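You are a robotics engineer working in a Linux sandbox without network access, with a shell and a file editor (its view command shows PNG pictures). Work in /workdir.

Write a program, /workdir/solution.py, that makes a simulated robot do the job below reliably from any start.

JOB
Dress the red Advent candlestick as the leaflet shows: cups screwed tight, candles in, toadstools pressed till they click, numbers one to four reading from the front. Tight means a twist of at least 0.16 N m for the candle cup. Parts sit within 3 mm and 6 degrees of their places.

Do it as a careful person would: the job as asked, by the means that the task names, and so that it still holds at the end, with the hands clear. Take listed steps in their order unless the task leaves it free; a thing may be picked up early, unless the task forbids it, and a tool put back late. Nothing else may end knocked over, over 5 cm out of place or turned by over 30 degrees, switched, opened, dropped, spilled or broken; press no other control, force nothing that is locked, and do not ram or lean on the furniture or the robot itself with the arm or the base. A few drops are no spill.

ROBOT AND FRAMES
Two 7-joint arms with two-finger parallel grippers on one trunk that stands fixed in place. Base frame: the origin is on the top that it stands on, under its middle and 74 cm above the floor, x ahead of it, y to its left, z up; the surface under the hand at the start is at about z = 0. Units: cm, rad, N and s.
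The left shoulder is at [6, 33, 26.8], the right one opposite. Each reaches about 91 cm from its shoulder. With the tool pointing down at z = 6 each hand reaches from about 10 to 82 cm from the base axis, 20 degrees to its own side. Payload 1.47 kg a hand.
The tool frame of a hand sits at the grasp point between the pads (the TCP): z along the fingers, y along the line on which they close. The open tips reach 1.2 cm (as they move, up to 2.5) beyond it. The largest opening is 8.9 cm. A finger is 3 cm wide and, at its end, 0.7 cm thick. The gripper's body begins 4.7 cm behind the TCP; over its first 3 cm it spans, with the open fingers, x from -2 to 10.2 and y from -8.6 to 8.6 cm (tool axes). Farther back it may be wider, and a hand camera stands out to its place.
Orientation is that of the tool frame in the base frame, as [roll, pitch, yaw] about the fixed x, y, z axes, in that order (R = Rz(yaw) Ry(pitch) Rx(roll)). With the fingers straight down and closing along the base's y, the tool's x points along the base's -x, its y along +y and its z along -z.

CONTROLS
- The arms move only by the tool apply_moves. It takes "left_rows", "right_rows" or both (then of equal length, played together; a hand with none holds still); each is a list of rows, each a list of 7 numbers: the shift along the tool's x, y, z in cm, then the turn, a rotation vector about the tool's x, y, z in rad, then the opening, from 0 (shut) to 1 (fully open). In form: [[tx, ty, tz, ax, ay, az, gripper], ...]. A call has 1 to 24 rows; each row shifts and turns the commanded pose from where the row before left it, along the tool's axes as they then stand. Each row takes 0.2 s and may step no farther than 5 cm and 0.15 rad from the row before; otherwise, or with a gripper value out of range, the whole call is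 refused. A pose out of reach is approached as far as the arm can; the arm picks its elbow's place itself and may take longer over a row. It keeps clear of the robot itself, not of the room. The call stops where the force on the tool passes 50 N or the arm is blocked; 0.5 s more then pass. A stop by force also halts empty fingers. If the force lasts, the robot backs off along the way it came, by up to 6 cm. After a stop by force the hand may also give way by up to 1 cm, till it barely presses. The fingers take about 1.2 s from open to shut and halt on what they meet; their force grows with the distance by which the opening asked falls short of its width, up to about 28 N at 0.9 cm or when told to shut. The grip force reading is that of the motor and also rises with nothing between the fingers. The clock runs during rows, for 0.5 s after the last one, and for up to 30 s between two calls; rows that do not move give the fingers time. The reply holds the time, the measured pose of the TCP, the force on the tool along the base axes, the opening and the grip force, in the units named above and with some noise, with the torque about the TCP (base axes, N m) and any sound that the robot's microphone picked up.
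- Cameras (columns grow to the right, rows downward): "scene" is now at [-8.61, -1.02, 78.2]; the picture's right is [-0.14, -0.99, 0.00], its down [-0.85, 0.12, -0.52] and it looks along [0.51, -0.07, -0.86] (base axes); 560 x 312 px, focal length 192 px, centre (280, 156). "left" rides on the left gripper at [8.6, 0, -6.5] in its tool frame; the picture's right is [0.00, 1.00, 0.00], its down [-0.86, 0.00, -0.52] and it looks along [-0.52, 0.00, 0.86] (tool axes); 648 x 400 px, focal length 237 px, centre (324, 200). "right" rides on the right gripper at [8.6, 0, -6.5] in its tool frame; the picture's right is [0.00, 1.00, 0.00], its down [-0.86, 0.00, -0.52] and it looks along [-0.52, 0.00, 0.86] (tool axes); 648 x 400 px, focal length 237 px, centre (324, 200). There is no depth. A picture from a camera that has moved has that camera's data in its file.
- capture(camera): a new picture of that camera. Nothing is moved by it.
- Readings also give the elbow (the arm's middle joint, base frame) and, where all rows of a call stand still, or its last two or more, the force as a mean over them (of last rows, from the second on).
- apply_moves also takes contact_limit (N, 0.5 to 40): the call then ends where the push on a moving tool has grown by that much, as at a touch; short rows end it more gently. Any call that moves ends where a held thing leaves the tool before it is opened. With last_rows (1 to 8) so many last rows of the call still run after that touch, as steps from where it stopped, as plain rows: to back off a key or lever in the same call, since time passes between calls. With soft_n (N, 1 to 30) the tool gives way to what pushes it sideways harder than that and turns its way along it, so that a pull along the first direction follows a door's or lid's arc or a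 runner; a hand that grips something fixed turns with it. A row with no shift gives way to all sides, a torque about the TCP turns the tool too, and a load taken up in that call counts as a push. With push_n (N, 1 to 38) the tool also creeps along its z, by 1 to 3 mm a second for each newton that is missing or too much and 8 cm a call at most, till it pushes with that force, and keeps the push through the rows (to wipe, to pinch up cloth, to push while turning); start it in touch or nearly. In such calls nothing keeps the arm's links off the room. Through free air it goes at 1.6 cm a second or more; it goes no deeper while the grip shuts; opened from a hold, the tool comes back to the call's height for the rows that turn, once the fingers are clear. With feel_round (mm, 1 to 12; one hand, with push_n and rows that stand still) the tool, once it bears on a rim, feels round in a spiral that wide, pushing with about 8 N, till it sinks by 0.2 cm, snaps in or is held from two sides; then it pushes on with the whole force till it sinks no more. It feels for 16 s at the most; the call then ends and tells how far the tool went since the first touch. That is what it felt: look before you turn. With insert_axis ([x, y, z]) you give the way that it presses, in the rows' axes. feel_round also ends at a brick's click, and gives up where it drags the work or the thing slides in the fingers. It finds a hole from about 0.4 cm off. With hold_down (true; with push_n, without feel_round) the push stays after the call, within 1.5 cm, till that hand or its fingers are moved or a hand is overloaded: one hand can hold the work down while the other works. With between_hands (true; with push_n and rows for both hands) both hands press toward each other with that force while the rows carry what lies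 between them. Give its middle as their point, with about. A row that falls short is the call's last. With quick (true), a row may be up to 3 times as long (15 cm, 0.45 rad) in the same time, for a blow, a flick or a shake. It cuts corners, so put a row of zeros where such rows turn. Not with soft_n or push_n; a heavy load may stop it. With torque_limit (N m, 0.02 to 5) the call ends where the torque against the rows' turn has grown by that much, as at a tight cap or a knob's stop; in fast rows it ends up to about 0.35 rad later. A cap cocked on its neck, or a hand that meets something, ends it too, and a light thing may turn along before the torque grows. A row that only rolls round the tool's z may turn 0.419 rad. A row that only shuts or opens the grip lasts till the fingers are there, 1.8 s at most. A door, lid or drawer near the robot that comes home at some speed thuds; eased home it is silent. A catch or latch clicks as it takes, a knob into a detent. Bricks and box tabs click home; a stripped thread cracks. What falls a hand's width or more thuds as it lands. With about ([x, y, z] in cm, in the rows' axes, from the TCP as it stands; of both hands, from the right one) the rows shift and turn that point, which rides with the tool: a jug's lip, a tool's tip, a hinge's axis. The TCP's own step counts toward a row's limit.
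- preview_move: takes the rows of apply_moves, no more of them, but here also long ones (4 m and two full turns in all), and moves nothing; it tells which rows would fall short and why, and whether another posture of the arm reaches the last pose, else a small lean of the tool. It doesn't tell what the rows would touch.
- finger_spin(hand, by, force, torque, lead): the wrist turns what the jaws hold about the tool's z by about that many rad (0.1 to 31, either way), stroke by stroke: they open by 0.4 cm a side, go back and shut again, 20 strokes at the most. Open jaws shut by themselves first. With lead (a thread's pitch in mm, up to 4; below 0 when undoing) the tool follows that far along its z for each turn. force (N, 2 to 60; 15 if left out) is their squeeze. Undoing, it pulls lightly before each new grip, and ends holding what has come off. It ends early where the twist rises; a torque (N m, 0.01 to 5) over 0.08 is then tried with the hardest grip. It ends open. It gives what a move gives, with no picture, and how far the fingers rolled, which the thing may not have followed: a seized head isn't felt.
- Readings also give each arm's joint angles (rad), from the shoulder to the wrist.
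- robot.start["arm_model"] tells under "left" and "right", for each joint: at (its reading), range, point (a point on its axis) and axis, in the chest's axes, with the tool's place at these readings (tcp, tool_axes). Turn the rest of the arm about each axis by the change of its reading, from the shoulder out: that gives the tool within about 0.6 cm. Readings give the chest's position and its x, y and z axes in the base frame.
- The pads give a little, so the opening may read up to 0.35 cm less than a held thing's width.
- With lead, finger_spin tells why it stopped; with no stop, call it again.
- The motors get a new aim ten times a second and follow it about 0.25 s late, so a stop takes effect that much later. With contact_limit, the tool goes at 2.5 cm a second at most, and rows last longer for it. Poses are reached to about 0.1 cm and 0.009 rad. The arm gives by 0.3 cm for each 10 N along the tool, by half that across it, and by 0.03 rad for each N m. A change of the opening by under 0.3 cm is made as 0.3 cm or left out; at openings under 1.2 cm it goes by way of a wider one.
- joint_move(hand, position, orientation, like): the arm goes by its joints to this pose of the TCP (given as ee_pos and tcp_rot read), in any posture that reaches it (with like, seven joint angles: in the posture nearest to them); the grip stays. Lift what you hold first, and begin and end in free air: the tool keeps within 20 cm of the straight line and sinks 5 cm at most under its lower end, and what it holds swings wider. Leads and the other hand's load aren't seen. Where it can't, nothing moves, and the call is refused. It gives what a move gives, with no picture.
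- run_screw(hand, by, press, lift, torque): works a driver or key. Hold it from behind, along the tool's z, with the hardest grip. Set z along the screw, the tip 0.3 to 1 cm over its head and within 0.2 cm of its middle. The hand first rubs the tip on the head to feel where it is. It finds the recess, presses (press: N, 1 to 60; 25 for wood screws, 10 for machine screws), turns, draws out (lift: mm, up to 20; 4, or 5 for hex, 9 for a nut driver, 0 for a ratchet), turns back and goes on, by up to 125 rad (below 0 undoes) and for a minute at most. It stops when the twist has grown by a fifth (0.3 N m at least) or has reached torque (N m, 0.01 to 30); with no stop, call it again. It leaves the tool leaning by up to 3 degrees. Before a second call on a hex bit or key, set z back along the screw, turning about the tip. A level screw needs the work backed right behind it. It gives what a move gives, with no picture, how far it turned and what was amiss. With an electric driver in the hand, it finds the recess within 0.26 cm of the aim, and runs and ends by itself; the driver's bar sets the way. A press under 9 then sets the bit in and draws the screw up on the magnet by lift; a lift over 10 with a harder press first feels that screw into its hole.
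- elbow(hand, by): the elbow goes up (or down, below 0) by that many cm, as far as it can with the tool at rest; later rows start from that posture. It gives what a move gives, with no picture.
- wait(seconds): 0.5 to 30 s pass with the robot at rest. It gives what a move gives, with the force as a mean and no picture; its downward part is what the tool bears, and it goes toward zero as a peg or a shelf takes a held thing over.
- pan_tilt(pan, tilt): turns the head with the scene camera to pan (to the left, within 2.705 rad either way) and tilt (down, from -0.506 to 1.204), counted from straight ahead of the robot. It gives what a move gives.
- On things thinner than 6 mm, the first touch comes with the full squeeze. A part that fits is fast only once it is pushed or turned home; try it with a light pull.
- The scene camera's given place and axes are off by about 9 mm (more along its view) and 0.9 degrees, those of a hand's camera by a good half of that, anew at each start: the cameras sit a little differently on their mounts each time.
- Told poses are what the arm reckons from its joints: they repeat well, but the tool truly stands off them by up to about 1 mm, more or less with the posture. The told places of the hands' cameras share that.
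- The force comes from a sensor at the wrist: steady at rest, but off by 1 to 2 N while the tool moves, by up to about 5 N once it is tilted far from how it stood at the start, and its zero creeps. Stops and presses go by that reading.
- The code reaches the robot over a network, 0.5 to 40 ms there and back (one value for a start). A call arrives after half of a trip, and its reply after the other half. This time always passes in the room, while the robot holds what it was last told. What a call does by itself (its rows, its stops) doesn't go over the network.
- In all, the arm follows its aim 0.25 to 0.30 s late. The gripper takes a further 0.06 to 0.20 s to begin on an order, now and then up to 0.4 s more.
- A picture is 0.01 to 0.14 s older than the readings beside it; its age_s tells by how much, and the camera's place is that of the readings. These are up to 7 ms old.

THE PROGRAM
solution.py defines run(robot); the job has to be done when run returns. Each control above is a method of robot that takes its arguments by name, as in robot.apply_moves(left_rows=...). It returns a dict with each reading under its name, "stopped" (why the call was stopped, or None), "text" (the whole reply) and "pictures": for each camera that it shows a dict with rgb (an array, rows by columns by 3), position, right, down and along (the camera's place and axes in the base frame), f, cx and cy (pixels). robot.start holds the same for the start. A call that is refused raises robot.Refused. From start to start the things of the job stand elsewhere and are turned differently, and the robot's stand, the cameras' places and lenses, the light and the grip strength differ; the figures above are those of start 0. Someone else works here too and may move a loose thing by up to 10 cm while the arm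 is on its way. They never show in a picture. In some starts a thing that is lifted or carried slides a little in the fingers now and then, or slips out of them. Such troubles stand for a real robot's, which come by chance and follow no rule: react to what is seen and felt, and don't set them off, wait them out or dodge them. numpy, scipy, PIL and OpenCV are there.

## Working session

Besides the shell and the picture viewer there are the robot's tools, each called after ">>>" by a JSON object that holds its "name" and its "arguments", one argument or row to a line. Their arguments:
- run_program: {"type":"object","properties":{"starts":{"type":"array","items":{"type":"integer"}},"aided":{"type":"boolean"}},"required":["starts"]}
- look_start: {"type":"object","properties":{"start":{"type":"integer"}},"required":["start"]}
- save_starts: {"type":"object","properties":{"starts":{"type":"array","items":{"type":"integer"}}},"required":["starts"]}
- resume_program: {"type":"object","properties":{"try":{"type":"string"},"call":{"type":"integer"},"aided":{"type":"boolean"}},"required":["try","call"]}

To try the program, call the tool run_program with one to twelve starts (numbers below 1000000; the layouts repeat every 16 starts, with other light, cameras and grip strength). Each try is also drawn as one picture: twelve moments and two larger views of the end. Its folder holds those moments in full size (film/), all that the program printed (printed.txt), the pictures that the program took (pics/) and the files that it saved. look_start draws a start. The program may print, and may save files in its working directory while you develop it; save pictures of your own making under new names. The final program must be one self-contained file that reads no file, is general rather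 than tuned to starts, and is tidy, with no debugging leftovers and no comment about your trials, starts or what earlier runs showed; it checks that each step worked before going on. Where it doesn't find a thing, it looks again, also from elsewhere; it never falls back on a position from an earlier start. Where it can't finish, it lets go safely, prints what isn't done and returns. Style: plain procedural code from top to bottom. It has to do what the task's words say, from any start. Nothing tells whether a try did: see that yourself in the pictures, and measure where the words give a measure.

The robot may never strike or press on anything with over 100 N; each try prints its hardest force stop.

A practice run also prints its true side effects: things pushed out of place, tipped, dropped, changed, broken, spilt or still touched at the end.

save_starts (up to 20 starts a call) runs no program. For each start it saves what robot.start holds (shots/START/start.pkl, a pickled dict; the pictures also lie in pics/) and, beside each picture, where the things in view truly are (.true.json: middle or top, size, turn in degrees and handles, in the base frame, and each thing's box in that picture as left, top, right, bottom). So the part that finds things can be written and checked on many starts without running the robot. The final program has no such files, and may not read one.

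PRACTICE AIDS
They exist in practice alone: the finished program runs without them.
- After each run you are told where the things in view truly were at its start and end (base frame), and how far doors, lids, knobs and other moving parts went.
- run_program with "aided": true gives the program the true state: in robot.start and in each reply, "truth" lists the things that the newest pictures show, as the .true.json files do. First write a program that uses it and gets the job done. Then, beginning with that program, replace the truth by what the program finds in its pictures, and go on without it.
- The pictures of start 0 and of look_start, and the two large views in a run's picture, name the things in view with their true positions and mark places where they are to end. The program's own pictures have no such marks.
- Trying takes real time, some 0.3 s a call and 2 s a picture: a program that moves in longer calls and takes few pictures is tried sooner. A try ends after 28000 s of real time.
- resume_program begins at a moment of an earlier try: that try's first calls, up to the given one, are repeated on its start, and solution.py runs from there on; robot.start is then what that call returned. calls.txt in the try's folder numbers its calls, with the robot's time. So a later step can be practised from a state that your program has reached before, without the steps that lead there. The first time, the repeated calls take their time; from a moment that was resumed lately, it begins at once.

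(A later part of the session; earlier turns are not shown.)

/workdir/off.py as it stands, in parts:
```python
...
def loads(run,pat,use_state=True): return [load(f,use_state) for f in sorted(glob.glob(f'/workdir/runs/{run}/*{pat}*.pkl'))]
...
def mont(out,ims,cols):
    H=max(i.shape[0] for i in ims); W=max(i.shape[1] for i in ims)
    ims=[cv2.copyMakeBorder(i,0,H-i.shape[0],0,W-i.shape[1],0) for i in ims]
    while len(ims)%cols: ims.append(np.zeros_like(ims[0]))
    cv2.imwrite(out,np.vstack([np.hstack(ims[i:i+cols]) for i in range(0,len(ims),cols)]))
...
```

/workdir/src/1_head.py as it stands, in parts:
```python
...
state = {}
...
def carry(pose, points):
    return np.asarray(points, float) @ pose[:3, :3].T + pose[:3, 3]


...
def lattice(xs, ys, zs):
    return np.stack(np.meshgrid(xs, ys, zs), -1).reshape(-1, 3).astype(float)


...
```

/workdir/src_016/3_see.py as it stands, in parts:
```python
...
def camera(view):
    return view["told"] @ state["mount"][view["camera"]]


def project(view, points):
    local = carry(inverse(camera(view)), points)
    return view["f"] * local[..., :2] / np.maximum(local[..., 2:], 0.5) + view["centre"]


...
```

```bash
cd /workdir; cat > fin.py <<'EOF'
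import sys,glob,pickle,numpy as np
sys.argv=sys.argv
exec(open('/workdir/off.py').read())
ims=[]
for r in sys.argv[1:]:
    vs=loads(r,'inspect')[-4:]
    T=state['trough']
    v=max(vs,key=lambda v:camera(v)[:3,2]@T[:3,1])
    pts=project(v,carry(T,lattice([-17,17],[-5,5],[-3,13.5])))
    x0,y0=np.maximum(pts.min(0),0).astype(int); x1,y1=np.minimum(pts.max(0),[648,400]).astype(int)
    im=(255*(v['rgb']/255)**0.7).astype(np.uint8)[y0:y1,x0:x1,::-1][::-1,::-1]
    s=min(480/im.shape[1],300/im.shape[0]); im=cv2.resize(np.ascontiguousarray(im),None,fx=s,fy=s,interpolation=cv2.INTER_CUBIC)
    cv2.putText(im,r,(3,12),0,0.45,(0,255,255),1); ims.append(im)
mont('/workdir/v/a.png',ims,4)
EOF
python fin.py $(cd runs; ls -d 021_*); for d in runs/021_*; do echo == $d; grep -c "lower ->" $d/log.txt; grep "False\|out of reach\|left the\|thud\|Trace\|limit at" $d/log.txt | grep -v "approach" | cut -c1-200 | head -12; grep "inspect" $d/log.txt | sed 's/.*m=\([-0-9.]*\).*/\1/' | paste -d' ' - - - - | paste -sd'|'; grep "snap" $d/log.txt | sed 's/.*F \(\[[^]]*\]\).* op \([0-9.]*\).*/\1 \2/' | paste -sd' '; done
```

```text
== runs/021_start34
22
[120 #83]    pick -> False left op 6.08 angles [165.   0.   0.] None
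[696 #262]    screw_tight -> False
0.53 0.53 0.13 0.25|0.42 0.71 0.31 0.21|0.34 0.51 0.17 0.26|0.46 0.73 0.27 0.17|0.56 0.68 0.81 0.35|0.53 0.57 0.71 0.57|0.58 0.60 0.63 0.60|0.71 0.71 0.00 0.81
[-0.1 -0.1  7.7] 2.96 [-1.4  2.5 15.3] 2.83 [-5.3  1.2 29.1] 0.0
== runs/021_start45
24
[137 #91]    pick -> False left op 6.08 angles [-180.   -0.    0.] None
0.46 0.40 0.40 0.25|0.41 0.42 0.44 0.37|0.35 0.35 0.33 0.28|0.32 0.44 0.34 0.45|0.48 0.59 0.61 0.53|0.46 0.67 0.54 0.66|0.60 0.67 0.70 0.54|0.51 0.74 0.72 0.04
[0.3 1.4 8. ] 2.88 [1.9 0.4 8. ] 2.96 [-0.5  0.5 14.4] 2.88
== runs/021_start48
33
0.26 0.00 0.33 0.45|0.32 0.33 0.52 0.52|0.36 0.31 0.43 0.32|0.36 0.40 0.62 0.52|0.63 0.60 0.84 0.70|0.79 0.53 0.45 0.88|0.89 0.71 0.49 0.72|0.54 0.71 0.57 0.42
[-1.1 -1.1 10. ] 2.88 [ 1.9  0.3 12.2] 2.95 [ 0.4 -0.4 13.9] 2.88
== runs/021_start49
22
0.20 0.38 0.53 0.37|0.28 0.44 0.51 0.09|0.33 0.27 0.34 0.31|0.34 0.18 0.49 0.33|0.41 0.62 0.62 0.59|0.65 0.67 0.90 0.68|0.61 0.53 0.83 0.73|0.53 0.18 0.71 0.71
[ 1.4  1.8 11.4] 2.95 [1.3 0.6 9.8] 2.95 [ 0.  -0.6 12.4] 2.88
== runs/021_start52
26
[847 #328]    pick -> False right op 8.02 angles [172.  -0.   0.] None
[982 #429]    insert -> False
0.40 0.40 0.56 0.55|0.46 0.34 0.57 0.15|0.46 0.23 0.43 0.31|0.71 0.46 0.61 0.30|0.37 0.41 0.76 0.62|0.69 0.55 0.69 0.66|0.67 0.73 0.51 0.68|0.66 0.63 0.40 0.53
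[ 2.1  0.5 12.6] 2.96 [-0.9 -0.8  8.1] 2.96 [-0.4  0.4  8.8] 2.89
== runs/021_start54
38
[910 #388]    pick -> False right op 8.07 angles [-92.  -0.   0.] None
0.50 0.40 0.46 0.56|0.33 0.48 0.15 0.25|0.33 0.61 0.21 0.34|0.44 0.47 0.40 0.41|0.47 0.51 0.66 0.67|0.63 0.58 0.66 0.75|0.59 0.74 0.60 0.68|0.64 0.67 0.65 0.60
[-0.5  1.9 14.8] 0.0 [-2.3  0.9 11.8] 2.97 [-1.1 -0.5  7.9] 2.88
== runs/021_start55
25
[664 #226]    screw_tight -> False
0.55 0.49 0.38 0.27|0.55 0.37 0.33 0.34|0.42 0.15 0.20 0.30|0.61 0.38 0.42 0.43|0.68 0.56 0.47 0.28|0.65 0.56 0.75 0.53|0.54 0.82 0.58 0.59|0.38 0.62 0.78 0.67
[-1.9 -2.8 10.5] 2.96 [ 0.8  0.2 10.7] 2.87 [-0.7 -0.6  7.9] 2.96
== runs/021_start56
30
[429 #164]    pick -> False left op 4.25 angles [180.  -0.   0.] None
[466 #196]    pick -> False left op 4.25 angles [150.  -0.   0.] None
[498 #225]    pick -> False left op 4.25 angles [-150.   -0.   -0.] None
0.45 0.49 0.14 0.33|0.44 0.68 0.36 0.23|0.42 0.60 0.28 0.33|0.49 0.70 0.14 0.27|0.67 0.75 0.86 0.28|0.62 0.66 0.75 0.52|0.66 0.62 0.61 0.52|0.73 0.78 0.02 0.82
[ 1.5 -0.1  8.1] 2.96 [-0.2 -0.4  9.4] 2.89 [-0.6  2.1 10.3] 2.89
== runs/021_start58
24
[660 #227]    screw_tight -> False
0.49 0.38 0.31 0.33|0.63 0.37 0.20 0.60|0.64 0.11 0.38 0.53|0.64 0.31 0.25 0.73|0.72 0.86 0.23 0.49|0.66 0.54 0.61 0.55|0.50 0.46 0.64 0.64|0.56 0.21 0.79 0.69
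[-0.6  1.5  6.7] 2.96 [ 0.2  0.8 12.5] 2.89 [1.  0.  6.8] 2.96
== runs/021_start62
40
[125 #83]    pick -> False left op 6.09 angles [150.   0.  -0.] None
[208 #134]    screw_tight -> False
0.46 0.43 0.46 0.13|0.33 0.51 0.67 0.38|0.55 0.40 0.42 0.36|0.40 0.51 0.59 0.13|0.48 0.55 0.66 0.65|0.50 0.78 0.58 0.59|0.66 0.62 0.76 0.51|0.76 0.69 0.71 0.65
[-1.  -1.9  7.8] 2.83 [-0.8  2.1 13.8] 2.96 [-0.3  0.3 10.5] 2.88
```

View /workdir/v/a.png

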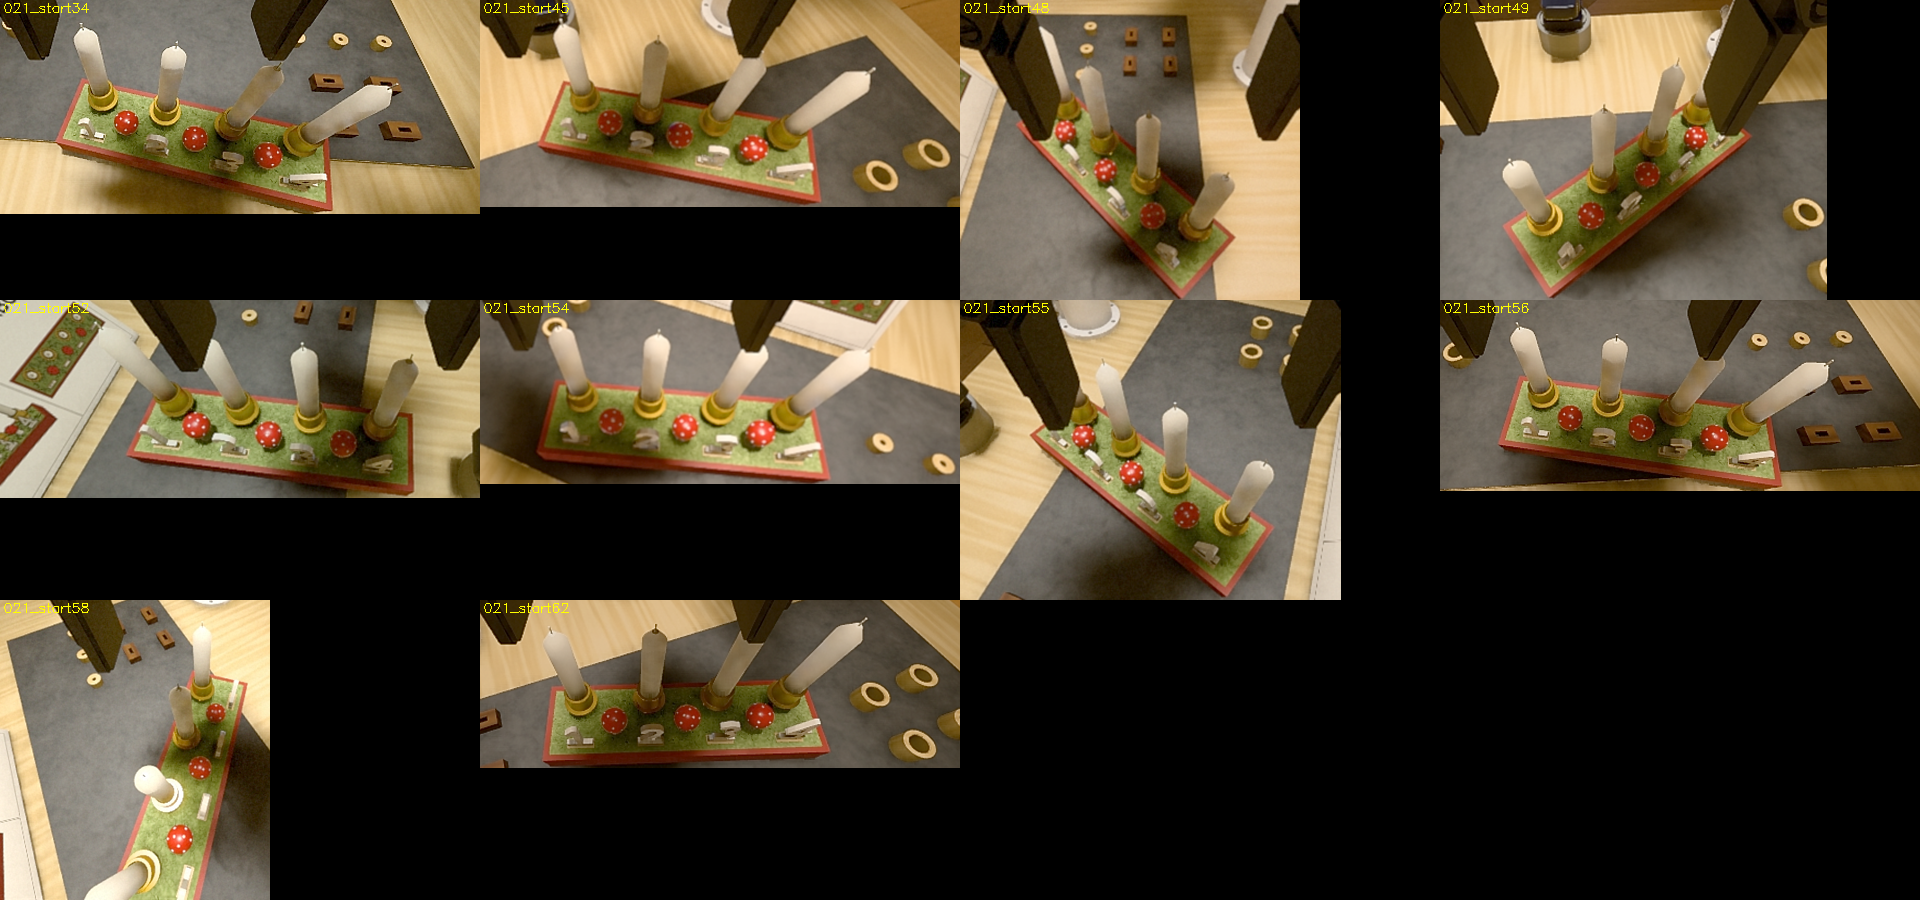

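```bash
cd /workdir && grep -n "" runs/021_start56/log.txt | sed -n '/\[4[0-9][0-9] #/,/\[56[0-9] #/p' | cut -c1-210 | head -34; echo; sed -n '/toadstool (8.4/,/number one/p' runs/021_start52/log.txt | cut -c1-210 | head -40
```

```text
37:[408 #146]        finger l {'by': 0.7, 'force': 20, 'torque': 0.24, 'lead': 1.0} [27.95  1.8   8.39] F [-0.5 -0.1  0.3] [68.8  0.4 -0. ] op 4.77 q7 -0.99 fingers rolled: 0.436 / strokes: 2 / stopped: the twi
38:[412 #148]    screw_tight -> True
39:[412 #148] fit_part ===== cup (4.2, 2.0)
40:[416 #150]    approach -> left (12, True, 1.2, 3.05) [23.89 32.9   0.95]
41:[417 #152]      fitted pick shot 24 cup m=0.77 [23.9  32.91  1.01] tilt=0.2 T:candle cup d=[-0.   -0.01 -0.08] tilt=0 yaw=-91.0 moved [0.   0.02 0.06] 
42:[417 #152]      fitted pick shot 24 cup m=0.80 [23.89 32.91  0.97] tilt=0.2 T:candle cup d=[ 0.   -0.   -0.04] tilt=0 yaw=-91.0 moved [-0.    0.01  0.02] 
43:[423 #158]        apply_ l {'contact_limit': 4} [23.92 32.92  9.97] F [-0.4 -0.2  0.7] [180.  -0.   0.] op 5.03 q7 -0.284 left hand out of reach, approached as far as the arm can: row 2 (row 2: the arm would
44:[424 #159]        apply_ l {} [23.93 32.91  9.98] F [-0.3 -0.3  0.5] [179.9  -0.    0. ] op 5.03 q7 -0.284 left hand out of reach, approached as far as the arm can: row 1 (row 1: the arm would meet the robot
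45:[424 #160]        apply_ l {} [23.93 32.91  9.98] F [-0.2 -0.3  0.6] [179.9  -0.    0. ] op 5.03 q7 -0.284 left hand out of reach, approached as far as the arm can: row 1 (row 1: the arm would meet the robot
46:[425 #161]        apply_ l {} [23.93 32.91  9.98] F [-0.3 -0.2  0.4] [179.9  -0.    0. ] op 5.03 q7 -0.284 left hand out of reach, approached as far as the arm can: row 1 (row 1: the arm would meet the robot
47:[426 #162]        apply_ l {} [23.93 32.91  9.98] F [-0.1 -0.3  0.6] [179.9  -0.    0. ] op 5.03 q7 -0.284 left hand out of reach, approached as far as the arm can: row 1 (row 1: the arm would meet the robot
48:[429 #164]    pick -> False left op 4.25 angles [180.  -0.   0.] None
49:[447 #180]    find_parts -> missing [] two0.42 ree0.41 our0.48 one0.56 dle0.79 dle0.77 dle0.71 dle0.71 cup0.69 ool0.67 oolL0.66 oolL0.60 cup0.71
50:[453 #182]    approach -> left (10, True, 1.15, 3.05) [23.87 32.9   0.94]
51:[454 #184]      fitted pick shot 29 cup m=0.78 [23.92 32.89  1.02] tilt=0.0 T:candle cup d=[-0.02  0.01 -0.09] tilt=0 yaw=-91.0 moved [ 0.05 -0.01  0.08] 
52:[454 #184]      fitted pick shot 29 cup m=0.73 [23.88 32.9   0.95] tilt=0.2 T:candle cup d=[ 0.02 -0.01 -0.02] tilt=0 yaw=-91.0 moved [0.01 0.   0.01] 
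53:[460 #190]        apply_ l {'contact_limit': 4} [23.89 32.92  9.89] F [-0.1 -0.2  0.6] [149.9  -0.    0.1] op 5.03 q7 -0.808 left hand out of reach, approached as far as the arm can: row 3 (row 3: the arm wo
54:[461 #191]        apply_ l {} [23.89 32.92  9.9 ] F [-0.2 -0.2  0.5] [149.9  -0.    0.1] op 5.03 q7 -0.808 left hand out of reach, approached as far as the arm can: row 1 (row 1: the arm would meet the robot
55:[462 #192]        apply_ l {} [23.89 32.92  9.9 ] F [-0.4  0.   0.4] [149.9  -0.    0.1] op 5.03 q7 -0.808 left hand out of reach, approached as far as the arm can: row 1 (row 1: the arm would meet the robot
56:[462 #193]        apply_ l {} [23.89 32.92  9.9 ] F [-0.1 -0.1  0.4] [149.9  -0.    0.1] op 5.03 q7 -0.808 left hand out of reach, approached as far as the arm can: row 1 (row 1: the arm would meet the robot
57:[463 #194]        apply_ l {} [23.89 32.92  9.9 ] F [-0.3 -0.2  0.5] [149.9  -0.    0.1] op 5.03 q7 -0.806 left hand out of reach, approached as far as the arm can: row 1 (row 1: the arm would meet the robot
58:[466 #196]    pick -> False left op 4.25 angles [150.  -0.   0.] None
59:[483 #212]    find_parts -> missing [] two0.42 ree0.41 our0.48 one0.56 dle0.79 dle0.77 dle0.71 dle0.71 cup0.69 ool0.67 oolL0.66 oolL0.60 cup0.70
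60:[487 #214]    approach -> left (14, True, 1.15, 3.05) [23.88 32.9   0.95]
61:[488 #216]      fitted pick shot 34 cup m=0.73 [23.9  32.9   0.98] tilt=0.3 T:candle cup d=[ 0.01 -0.01 -0.05] tilt=0 yaw=-91.0 moved [0.02 0.01 0.03] 
62:[488 #216]      fitted pick shot 34 cup m=0.70 [23.88 32.89  0.95] tilt=0.2 T:candle cup d=[ 0.02 -0.   -0.02] tilt=0 yaw=-91.0 moved [ 0. -0.  0.] 
63:[492 #219]        apply_ l {'contact_limit': 4} [23.89 32.91  9.97] F [-0.4 -0.1  0.6] [-150.2    0.1   -0. ] op 5.03 q7 0.237 left hand out of reach, approached as far as the arm can: row 3 (row 3: the arm 
64:[493 #220]        apply_ l {} [23.88 32.91  9.97] F [-0.3 -0.1  0.7] [-150.2    0.1   -0. ] op 5.03 q7 0.237 left hand out of reach, approached as far as the arm can: row 1 (row 1: the arm would meet the rob
65:[493 #221]        apply_ l {} [23.88 32.91  9.97] F [-0.4 -0.1  0.8] [-150.2    0.1   -0. ] op 5.03 q7 0.237 left hand out of reach, approached as far as the arm can: row 1 (row 1: the arm would meet the rob
66:[494 #222]        apply_ l {} [23.88 32.91  9.97] F [-0.4 -0.1  0.5] [-150.2    0.1   -0. ] op 5.03 q7 0.237 left hand out of reach, approached as far as the arm can: row 1 (row 1: the arm would meet the rob
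67:[495 #223]        apply_ l {} [23.88 32.91  9.97] F [-0.3 -0.1  0.7] [-150.2    0.1   -0. ] op 5.03 q7 0.237 left hand out of reach, approached as far as the arm can: row 1 (row 1: the arm would meet the rob
68:[498 #225]    pick -> False left op 4.25 angles [-150.   -0.   -0.] None
69:[501 #227]        apply_ l {} [22.9  34.98 19.3 ] F [-0.3 -0.3  0.6] [-80.5  -7.1   0.4] op 8.88 q7 1.169 stopped in row 13 (left hand): the arm was blocked (arm near the robot's body)
70:[513 #239]    find_parts -> missing [] two0.42 ree0.41 our0.48 one0.56 dle0.79 dle0.77 dle0.71 dle0.71 cup0.69 ool0.67 oolL0.66 oolL0.60 cup0.75

[844 #324] fit_part ===== toadstool (8.4, -1.2)
[846 #326]    approach -> right (10, False, -1.85, 5.02) [ 36.7  -17.77   2.49]
[847 #328]      fitted pick shot 36 toadstool m=0.11 [ 36.59 -17.62   2.65] tilt=95.4 T: toadstool d=[-1.8  -0.1  -0.02] tilt=92 yaw=174.0 moved [-0.11  0.14  0.17] 
[847 #328]    pick -> False right op 8.02 angles [172.  -0.   0.] None
[863 #344]    find_parts -> missing [] ree0.39 two0.42 our0.43 one0.53 dle0.75 dle0.73 dle0.71 dle0.71 oolL0.60
[870 #346]    approach -> right (3, False, -2.06, 1.56) [ 34.65 -17.8    2.25]
[871 #348]      fitted pick shot 41 toadstool m=0.72 [ 34.74 -17.66   2.74] tilt=91.4 T: toadstool d=[-0.04 -0.03 -0.27] tilt=92 yaw=174.0 moved [0.1  0.13 0.49] 
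[871 #348]      fitted pick shot 41 toadstool m=0.62 [ 34.73 -17.77   2.49] tilt=90.6 T: toadstool d=[-0.04  0.08 -0.07] tilt=92 yaw=174.0 moved [0.08 0.03 0.24] 
[884 #357]    pick -> True right op 1.56 angles [-97.  -0.  -0.] [1.48 0.05 1.89]
[891 #360]        apply_ r {'contact_limit': 3} [ 44.68 -11.95   4.1 ] F [0.1 0.  0.5] [-156.3   -0.     0. ] op 1.56 q7 0.606 stopped in row 19 (right hand): CONTACT
[894 #362]    put_down -> None
[911 #378]    find_parts -> missing [] ree0.39 two0.42 our0.43 one0.53 dle0.75 dle0.73 dle0.71 dle0.71 oolL0.61
[920 #380]    approach -> right (1, True, 0.87, 2.95) [ 46.21 -11.05   1.28]
[921 #382]      fitted pick shot 46 toadstool m=0.74 [ 46.14 -11.02   1.25] tilt=73.3 T: toadstool d=[ 0.02 -0.    0.02] tilt=73 yaw=112.0 moved [-0.07  0.03 -0.02] 
[921 #382]      fitted pick shot 46 toadstool m=0.64 [ 46.19 -11.03   1.25] tilt=73.8 T: toadstool d=[-0.03  0.02  0.04] tilt=73 yaw=112.0 moved [-0.02  0.01 -0.02] 
[936 #392]    pick -> True right op 2.89 angles [-153.  -55.    0.] [0.53 0.   5.26]
[943 #396]    track_trough -> True shot 47 [20.26  0.34  3.99] [-176.5    -0.52   -0.05]
[943 #396]    track_load -> [0.48 0.03 5.18] toadstool m=0.70 [20.2   0.26  5.91] tilt=0.9 T: toadstool d=[-0.06  0.13 -0.03] tilt=1 yaw=168.0
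[947 #398]    lower -> 0.08 off [ 0.05 -0.05] F [0.0, 0.2, 0.7] [-86.  19.   0.]
[952 #401]    lower -> 0.48 off [-0.    0.03] F [-0.5, 0.1, -1.0] [-86.  19.   0.]
[954 #402]        apply_ r {'contact_limit': 9} [20.15  1.53  8.13] F [ 0.1 -0.3 -0.8] [-86.4  19.1   0.2] op 2.89 q7 2.276 stopped in row 9 (right hand): CONTACT
[954 #402]    feel_for -> True
[958 #408]        apply_ r {} [20.14  1.53  7.83] F [-0.4  0.4  8.8] [-86.5  19.1   0.6] op 2.89 q7 2.278 heard: snap
[959 #409]    insert -> True
[964 #413]    track_trough -> True shot 48 [20.28  0.36  3.98] [-176.47   -0.48    0.01]
[964 #413]      fitted stands_in shot 48 toadstool m=0.68 [20.26  0.37  2.81] tilt=0.6 T: toadstool d=[-0.03  0.04 -0.03] tilt=1 yaw=168.0 moved [-0.03  0.01  0.03] [ 8.43 -1.21 -1.17]
[964 #413]    sits -> True
[964 #413]    press_home -> True
[964 #413] fit_part ===== number one (-12.6, -3.0)
```

```bash
cd /workdir && sed -n '/toadstool (8.4/,/number one/p' runs/021_start34/log.txt | cut -c1-170 | sed -n 6,50p; echo; sed -n '/toadstool (-8.4/,/toadstool (0.0/p' runs/021_start54/log.txt | cut -c1-170 | sed -n 6,50p; grep -n -B3 -A1 "insert -> False" runs/021_start52/log.txt | cut -c1-250
```

```text
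[900 #368]    track_trough -> True shot 42 [17.26 -7.89  4.04] [-100.47    0.11   -0.02]
[900 #368]    track_load -> [ 0.04 -0.03  4.42] toadstool m=0.71 [17.3  -7.89  6.08] tilt=0.1 T: toadstool d=[ 0.   -0.01 -0.  ] tilt=0 yaw=-10.0
[904 #370]    lower -> -0.03 off [-0.02  0.01] F [0.0, -0.4, -0.3] [-100.    1.    0.]
[910 #375]    lower -> 0.32 off [-0.07  0.01] F [0.2, 0.1, -0.9] [-100.    1.   -0.]
[912 #376]        apply_ r {'contact_limit': 9} [17.33 -7.86  7.8 ] F [ 0.7  0.1 -0.5] [-100.3    0.7    0. ] op 2.96 q7 0.117 stopped in row 8 (right hand): CONTACT
[912 #376]    feel_for -> True
[918 #383]        apply_ r {} [17.15 -7.84  7.56] F [-7.6 -1.1 12.6] [-100.6    0.7   -0.1] op 2.96 q7 0.12 
[918 #384]        apply_ r {} [17.16 -7.81  7.53] F [-8.1 -1.6 14.5] [-100.6    0.7   -0.1] op 2.96 q7 0.122 
[919 #385]        apply_ r {} [17.1  -7.81  7.44] F [-9.6 -1.1 17. ] [-99.9   0.7   0. ] op 2.96 q7 0.115 
[920 #386]        apply_ r {} [17.09 -7.79  7.42] F [-10.2  -2.6  20.2] [-100.3    0.8    0.2] op 2.96 q7 0.124 
[921 #387]        apply_ r {} [17.11 -7.8   7.42] F [-11.2  -1.9  22.1] [-100.3    0.6    0.2] op 2.96 q7 0.126 
[921 #388]        apply_ r {} [17.09 -7.82  7.39] F [-10.7  -0.6  22.9] [-100.1    0.4    0.1] op 2.96 q7 0.12 
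[922 #389]        apply_ r {} [17.11 -7.83  7.28] F [-10.8  -0.9  23.3] [-100.1    0.4    0. ] op 2.96 q7 0.117 
[923 #390]        apply_ r {} [17.07 -7.83  7.15] F [-10.   -0.9  24. ] [-100.4    0.7    0.1] op 2.96 q7 0.122 
[924 #391]        apply_ r {} [17.07 -7.81  7.03] F [-9.6 -1.1 24. ] [-100.4    0.6    0.1] op 2.96 q7 0.122 
[924 #392]        apply_ r {} [17.08 -7.83  6.97] F [-10.1   0.4  24.1] [-100.4    0.5    0.1] op 2.96 q7 0.12 
[925 #393]        apply_ r {} [17.11 -7.85  6.87] F [-10.5   0.6  24.2] [-100.4    0.5    0.1] op 2.96 q7 0.12 
[927 #394]    insert -> True
[931 #398]    track_trough -> True shot 43 [17.39 -7.93  4.07] [-100.25    0.12    0.14]
[931 #398]      fitted stands_in shot 43 toadstool m=0.67 [17.22 -7.87  3.39] tilt=0.2 T: toadstool d=[ 0.08 -0.03 -0.01] tilt=3 yaw=-10.0 moved [-0.17  0.06  0.07] [ 8.3
[931 #398]    sits -> True
[941 #404]        apply_ r {'contact_limit': 3} [17.36 -7.84 10.82] F [ 0.  -0.6  0.3] [-115.2    0.1    0.2] op 0.0 q7 0.353 stopped in row 23 (right hand): CONTACT
[948 #412]        apply_ r {} [17.27 -7.79 10.44] F [-4.6 -2.2 13.9] [-115.2    0.3    0.1] op 0.0 q7 0.347 
[948 #413]        apply_ r {} [17.26 -7.81 10.42] F [-5.2 -1.1 15.7] [-115.1    0.1   -0. ] op 0.0 q7 0.346 
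[949 #414]        apply_ r {} [17.24 -7.8  10.41] F [-7.  -2.2 19.2] [-115.5   -0.3    0. ] op 0.0 q7 0.358 
[950 #415]        apply_ r {} [17.22 -7.81 10.39] F [-6.7 -2.9 20.7] [-115.6   -0.3    0. ] op 0.0 q7 0.358 
[951 #416]        apply_ r {} [17.25 -7.81 10.38] F [-6.8 -2.  22.3] [-115.     0.2   -0. ] op 0.0 q7 0.346 
[952 #417]        apply_ r {} [17.24 -7.81 10.37] F [-7.4 -3.2 25.4] [-115.     0.1    0.2] op 0.0 q7 0.349 
[952 #418]        apply_ r {} [17.24 -7.8  10.37] F [-7.7 -4.  27.6] [-115.1   -0.     0.2] op 0.0 q7 0.349 
[953 #419]        apply_ r {} [17.23 -7.78 10.36] F [-6.5 -4.2 31.3] [-115.2   -0.2    0.2] op 0.0 q7 0.353 
[954 #420]        apply_ r {} [17.23 -7.77 10.36] F [-7.1 -2.7 32.7] [-115.2   -0.     0.1] op 0.0 q7 0.351 
[955 #421]        apply_ r {} [17.24 -7.79 10.36] F [-7.4 -1.1 32.2] [-115.1   -0.1    0.1] op 0.0 q7 0.349 
[955 #422]        apply_ r {} [17.24 -7.79 10.35] F [-7.8 -1.9 34.6] [-115.1   -0.1    0.1] op 0.0 q7 0.347 
[956 #423]        apply_ r {} [17.24 -7.79 10.35] F [-8.5 -2.8 37.1] [-115.2   -0.1   -0. ] op 0.0 q7 0.347 
[957 #424]        apply_ r {} [17.22 -7.77 10.35] F [-5.8 -0.9 35.2] [-115.6   -0.1    0.6] op 0.0 q7 0.365 
[958 #425]        apply_ r {} [17.25 -7.82 10.34] F [-6.3 -0.7 37.6] [-115.1   -0.2    0. ] op 0.0 q7 0.346 
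[958 #426]        apply_ r {} [17.25 -7.79 10.34] F [-6.9 -1.8 38. ] [-115.5   -0.     0. ] op 0.0 q7 0.351 
[959 #427]        apply_ r {} [17.21 -7.8  10.34] F [-6.2 -0.8 37.6] [-115.    -0.1    0.5] op 0.0 q7 0.353 
[960 #428]        apply_ r {} [17.01 -8.02  9.98] F [-5.3  1.2 29.1] [-115.4    0.2    0.2] op 0.0 q7 0.356 heard: snap
[963 #430]    press_home -> True
[963 #430] fit_part ===== number one (-12.6, -3.0)

[769 #267]        apply_ r {} [ 39.67 -19.02   5.63] F [1.9 2.6 7.6] [-104.7   -0.     0.1] op 5.07 q7 -0.194 
[771 #268]        apply_ r {} [ 39.78 -18.84   5.91] F [ 2.1  4.6 12.5] [-104.7   -0.2    0.4] op 2.88 q7 -0.19 
[772 #269]        apply_ r {} [ 39.78 -18.84   5.91] F [ 2.2  4.5 12.5] [-104.7   -0.2    0.4] op 2.88 q7 -0.19 
[774 #270]    pick -> True right op 2.88 angles [-105.    0.   -0.] [-0.06 -0.    4.45]
[779 #274]    track_trough -> True shot 31 [27.37 13.4   4.13] [-72.9   -0.06  -0.33]
[779 #274]    track_load -> [-0.06 -0.03  4.75] toadstool m=0.43 [27.29 13.4   5.88] tilt=0.6 T: toadstool d=[-0.01  0.09 -0.1 ] tilt=6 yaw=-57.0
[783 #276]    lower -> -0.02 off [-0.06  0.05] F [-0.8, 0.1, 0.4] [-72.  -0.  -0.]
[789 #282]    lower -> -0.00 off [ 0.02 -0.01] F [-0.6, 0.5, 0.0] [-72.  -0.  -0.]
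[796 #288]    lower -> -0.00 off [-0.04 -0.  ] F [-0.6, 0.5, 0.2] [-72.  -0.  -0.]
[800 #291]    lower -> 0.02 off [0.01 0.  ] F [-0.8, 0.1, 0.4] [-72.   0.  -0.]
[804 #295]    lower -> 0.01 off [-0.01  0.05] F [-0.9, 0.5, 0.1] [-72.  -0.  -0.]
[808 #298]    lower -> 0.25 off [0.05 0.02] F [-1.0, 0.8, 0.1] [-72.   0.   0.]
[810 #299]        apply_ r {'contact_limit': 9} [27.46 13.23  8.34] F [-0.5  1.3 -4.5] [-72.3   0.4   0.1] op 2.88 q7 -0.923 stopped in row 7 (right hand): CONTACT
[810 #299]    feel_for -> True
[819 #310]        apply_ r {} [27.46 13.26  8.17] F [-2.4 -1.6 14.8] [-72.3   0.4   0. ] op 2.88 q7 -0.922 
[820 #311]        apply_ r {} [27.46 13.24  8.13] F [-1.3 -1.  16.1] [-72.4   0.3   0.2] op 2.88 q7 -0.922 
[821 #312]        apply_ r {} [27.45 13.24  8.11] F [-1.4 -1.5 17.6] [-72.4   0.2   0.2] op 2.88 q7 -0.922 
[822 #313]        apply_ r {} [27.47 13.24  8.08] F [-1.6 -0.7 19.2] [-72.4   0.1   0.3] op 2.88 q7 -0.922 
[822 #314]        apply_ r {} [27.49 13.23  8.02] F [-1.5 -0.9 19.7] [-72.4   0.1   0.3] op 2.88 q7 -0.923 
[823 #315]        apply_ r {} [27.46 13.26  7.89] F [-0.1  1.4 18.2] [-72.    0.3   0.3] op 2.88 q7 -0.927 
[824 #316]        apply_ r {} [27.46 13.27  7.83] F [-0.3  0.6 19.8] [-72.    0.3   0.3] op 2.88 q7 -0.929 
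[825 #317]        apply_ r {} [27.46 13.28  7.67] F [-0.1  0.8 19.5] [-72.1   0.7   0. ] op 2.85 q7 -0.927 
[826 #318]        apply_ r {} [27.46 13.27  7.58] F [-0.3  0.4 19.8] [-72.1   0.7   0. ] op 2.85 q7 -0.927 
[826 #319]        apply_ r {} [27.47 13.3   7.44] F [-0.3  2.5 18.5] [-72.6   0.1   0. ] op 2.85 q7 -0.929 
[827 #320]        apply_ r {} [27.47 13.25  7.36] F [-1.2  2.4 18.4] [-72.2   0.4   0.1] op 2.85 q7 -0.93 
[828 #321]        apply_ r {} [27.47 13.27  7.31] F [-0.4  1.8 19.9] [-72.2   0.4   0.2] op 2.85 q7 -0.929 
[829 #322]        apply_ r {} [27.46 13.24  7.14] F [-0.4  1.9 19.9] [-72.2   0.4   0.2] op 2.85 q7 -0.93 
[830 #323]    insert -> True
[835 #327]    track_trough -> True shot 32 [27.36 13.41  4.16] [-72.92  -0.07  -0.11]
[835 #327]      fitted stands_in shot 32 toadstool m=0.57 [27.38 13.41  3.71] tilt=0.2 T: toadstool d=[ 0.01 -0.2  -0.43] tilt=5 yaw=-57.0 moved [ 0.02 -0.    0.  ] [-8.3
[835 #327]    sits -> True
[844 #331]        apply_ r {'contact_limit': 3} [27.36 13.45 10.78] F [-0.4  0.5  0.4] [-117.9    0.    -0.3] op 0.0 q7 -0.138 stopped in row 24 (right hand): CONTACT
[851 #340]        apply_ r {} [27.45 13.51 10.74] F [ 0.2  0.6 15.5] [-117.9   -0.2   -0.4] op 0.0 q7 -0.14 
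[851 #341]        apply_ r {} [27.42 13.53 10.72] F [ 0.3  0.4 17.2] [-117.9   -0.2   -0.4] op 0.0 q7 -0.14 
[852 #342]        apply_ r {} [27.3  13.51 10.42] F [-0.5  1.9 14.8] [-117.8   -0.1   -0.4] op 0.0 q7 -0.141 heard: snap
[854 #344]    press_home -> True
[854 #344] fit_part ===== toadstool (0.0, -1.2)
148-[980 #425]    pick -> True right op 0.61 angles [-91.  -0.   0.] [-0.04  0.    4.84]
149-[980 #426]       preview r right hand would fall short: row 17 (row 17: joint 6, 7 at its end (1 is at the shoulder); short by 1.3 cm and 0.052 rad; another posture of the arm reaches the last pose)
150-[982 #429]       preview r right hand would fall short: row 14 (row 14: joint 6, 7 at its end (1 is at the shoulder); short by 2.2 cm and 0.017 rad; another posture of the arm reaches the last pose)
151:[982 #429]    insert -> False
152-[988 #432]        apply_ r {'contact_limit': 3} [ 30.82 -32.27   7.18] F [0.6 0.1 0.7] [-91.3  -0.3   0.5] op 0.61 q7 1.007 stopped in row 11 (right hand): CONTACT
```

```bash
cd /workdir && sed -n 143,175p runs/021_start52/log.txt | cut -c1-220; echo; sed -n 69,76p runs/021_start56/log.txt | cut -c1-220; grep -h "blocked\|out of reach" runs/02[01]*/log.txt | wc -l; grep -l "blocked\|out of reach" runs/02[01]*/log.txt; ls runs/021_start56/ | head -30; sed -n 420,433p runs/021_start52/calls.txt
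```

```text
[964 #413]    press_home -> True
[964 #413] fit_part ===== number one (-12.6, -3.0)
[966 #415]    approach -> right (0, True, 0.83, 0.6) [ 30.62 -32.3    1.2 ]
[967 #417]      fitted pick shot 49 number one m=0.79 [ 30.62 -32.3    1.22] tilt=0.2 T:r one sign d=[ 0.07  0.1  -0.07] tilt=0 yaw=-90.0 moved [ 0.   -0.01  0.02] 
[967 #417]      fitted pick shot 49 number one m=0.59 [ 30.62 -32.31   1.17] tilt=0.2 T:r one sign d=[ 0.07  0.11 -0.02] tilt=0 yaw=-90.0 moved [ 0.   -0.02 -0.02] 
[980 #425]    pick -> True right op 0.61 angles [-91.  -0.   0.] [-0.04  0.    4.84]
[980 #426]       preview r right hand would fall short: row 17 (row 17: joint 6, 7 at its end (1 is at the shoulder); short by 1.3 cm and 0.052 rad; another posture of the arm reaches the last pose)
[982 #429]       preview r right hand would fall short: row 14 (row 14: joint 6, 7 at its end (1 is at the shoulder); short by 2.2 cm and 0.017 rad; another posture of the arm reaches the last pose)
[982 #429]    insert -> False
[988 #432]        apply_ r {'contact_limit': 3} [ 30.82 -32.27   7.18] F [0.6 0.1 0.7] [-91.3  -0.3   0.5] op 0.61 q7 1.007 stopped in row 11 (right hand): CONTACT
[991 #434]    put_down -> None
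[991 #435]       preview r right hand would fall short: row 13, 14, 15 (row 13: joint 6, 7 at its end (1 is at the shoulder); short by 0.6 cm and 0.244 rad; another posture of the arm reaches the last pose)
[991 #436]       preview r right hand would fall short: row 13, 14 (row 13: joint 6, 7 at its end (1 is at the shoulder); short by 0.5 cm and 0.192 rad; another posture of the arm reaches the last pose)
[991 #437]       preview r right hand would fall short: row 13, 14, 15, 16 (row 13: joint 6, 7 at its end (1 is at the shoulder); short by 0.6 cm and 0.297 rad; another posture of the arm reaches the last pose)
[1010 #454]    find_parts -> missing [] ree0.39 two0.42 our0.43 dle0.75 dle0.73 dle0.71 dle0.71 one0.54
[1024 #459]    approach -> left (1, True, 0.46, 0.6) [ 30.66 -32.29   1.18]
[1025 #461]      fitted pick shot 54 number one m=0.83 [ 30.57 -32.33   1.23] tilt=0.1 T:r one sign d=[ 0.14  0.03 -0.08] tilt=0 yaw=-90.0 moved [-0.09 -0.04  0.05] 
[1025 #461]      fitted pick shot 54 number one m=0.57 [ 30.64 -32.28   1.13] tilt=0.3 T:r one sign d=[ 0.08 -0.02  0.02] tilt=0 yaw=-90.0 moved [-0.02  0.02 -0.05] 
[1040 #471]    pick -> True left op 0.61 angles [88. -0. -0.] [-0.01 -0.    4.79]
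[1045 #475]    track_trough -> True shot 55 [41.06  3.52  4.08] [-176.28   -0.08    0.5 ]
[1052 #480]    lower -> 0.11 off [-0.02 -0.03] F [0.3, 1.1, 0.4] [ 4. -0. -0.]
[1063 #486]    lower -> -0.03 off [-0.03  0.07] F [0.6, 0.9, 0.9] [ 4. -0. -0.]
[1069 #489]    lower -> 1.23 off [ 0.03 -0.02] F [0.3, 0.5, 0.5] [ 3. -0. -0.]
[1070 #490]        apply_ l {'contact_limit': 4} [41.05  3.53  7.68] F [0.5 0.8 0.2] [ 3.2 -0.1  0.1] op 0.61 q7 -2.484 stopped in row 3 (left hand): CONTACT
[1070 #490]    feel_for -> True
[1070 #490]    insert -> True
[1074 #494]    track_trough -> True shot 56 [41.06  3.52  4.13] [-176.33   -0.13    0.35]
[1074 #494]      fitted stands_in shot 56 number one m=0.74 [41.01  3.55  3.09] tilt=0.2 T:r one sign d=[ 0.09 -0.06 -0.14] tilt=0 yaw=-177.0 moved [-0.05  0.04  0.01] [-12.55  -3.04  -1.04]
[1074 #494]    sits -> True
[1074 #494] fit_part ===== number two (-4.2, -3.0)
[1084 #499]    approach -> right (0, True, 0.84, 0.6) [ 23.18 -23.78   1.11]
[1085 #501]      fitted pick shot 57 number two m=0.82 [ 23.11 -23.82   1.14] tilt=0.3 T:r two sign d=[0.07 0.11 0.01] tilt=0 yaw=-90.0 moved [-0.07 -0.05  0.03] 
[1085 #501]      fitted pick shot 57 number two m=0.50 [ 23.12 -23.78   1.09] tilt=0.2 T:r two sign d=[0.07 0.07 0.06] tilt=0 yaw=-90.0 moved [-0.06 -0.   -0.03] 

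[501 #227]        apply_ l {} [22.9  34.98 19.3 ] F [-0.3 -0.3  0.6] [-80.5  -7.1   0.4] op 8.88 q7 1.169 stopped in row 13 (left hand): the arm was blocked (arm near the robot's body)
[513 #239]    find_parts -> missing [] two0.42 ree0.41 our0.48 one0.56 dle0.79 dle0.77 dle0.71 dle0.71 cup0.69 ool0.67 oolL0.66 oolL0.60 cup0.75
[515 #241]    approach -> left (7, True, 1.07, 3.05) [23.87 32.89  0.95]
[516 #243]      fitted pick shot 38 cup m=0.82 [23.89 32.86  1.03] tilt=0.3 T:candle cup d=[ 0.01  0.05 -0.1 ] tilt=0 yaw=-91.0 moved [ 0.01 -0.03  0.08] 
[516 #243]      fitted pick shot 38 cup m=0.77 [23.88 32.9   0.97] tilt=0.2 T:candle cup d=[ 0.02  0.01 -0.04] tilt=0 yaw=-91.0 moved [0.   0.   0.02] 
[527 #250]    pick -> True left op 3.0 angles [105.   0.   0.] [0.02 0.   4.39]
[532 #254]    track_trough -> True shot 39 [26.22 -6.35  4.11] [-102.26   -0.05   -0.24]
[532 #254]    track_load -> [ 0.02 -0.01  4.4 ] cup m=0.68 [26.22 -6.29  7.93] tilt=0.1 T:candle cup d=[-0.02 -0.01  0.  ] tilt=0 yaw=-73.0
16
runs/021_start56/log.txt
001_look_from_above_scene.pkl
002_find_trough_left.pkl
003_find_trough_left.pkl
004_find_trough_left.pkl
005_find_trough_left.pkl
006_survey_left.pkl
007_survey_left.pkl
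008_survey_left.pkl
009_survey_left.pkl
010_find_trough_right.pkl
011_find_trough_right.pkl
012_find_trough_right.pkl
013_find_trough_right.pkl
014_survey_right.pkl
015_survey_right.pkl
016_survey_right.pkl
017_survey_right.pkl
018_pick_left.pkl
019_insert_left.pkl
020_sits_left.pkl
021_pick_left.pkl
022_insert_left.pkl
023_sits_left.pkl
024_pick_left.pkl
025_survey_left.pkl
026_survey_left.pkl
027_survey_left.pkl
028_survey_left.pkl
029_pick_left.pkl
030_survey_left.pkl
420 973.2 s apply_moves
421 974.1 s apply_moves
422 975.1 s apply_moves
423 976.4 s apply_moves
424 977.6 s apply_moves
425 979.5 s apply_moves
426 979.5 s preview_move
427 979.5 s preview_move
428 982.4 s apply_moves
429 982.5 s preview_move
430 982.5 s preview_move
431 985.2 s apply_moves
432 988.0 s apply_moves
433 989.1 s apply_moves
```

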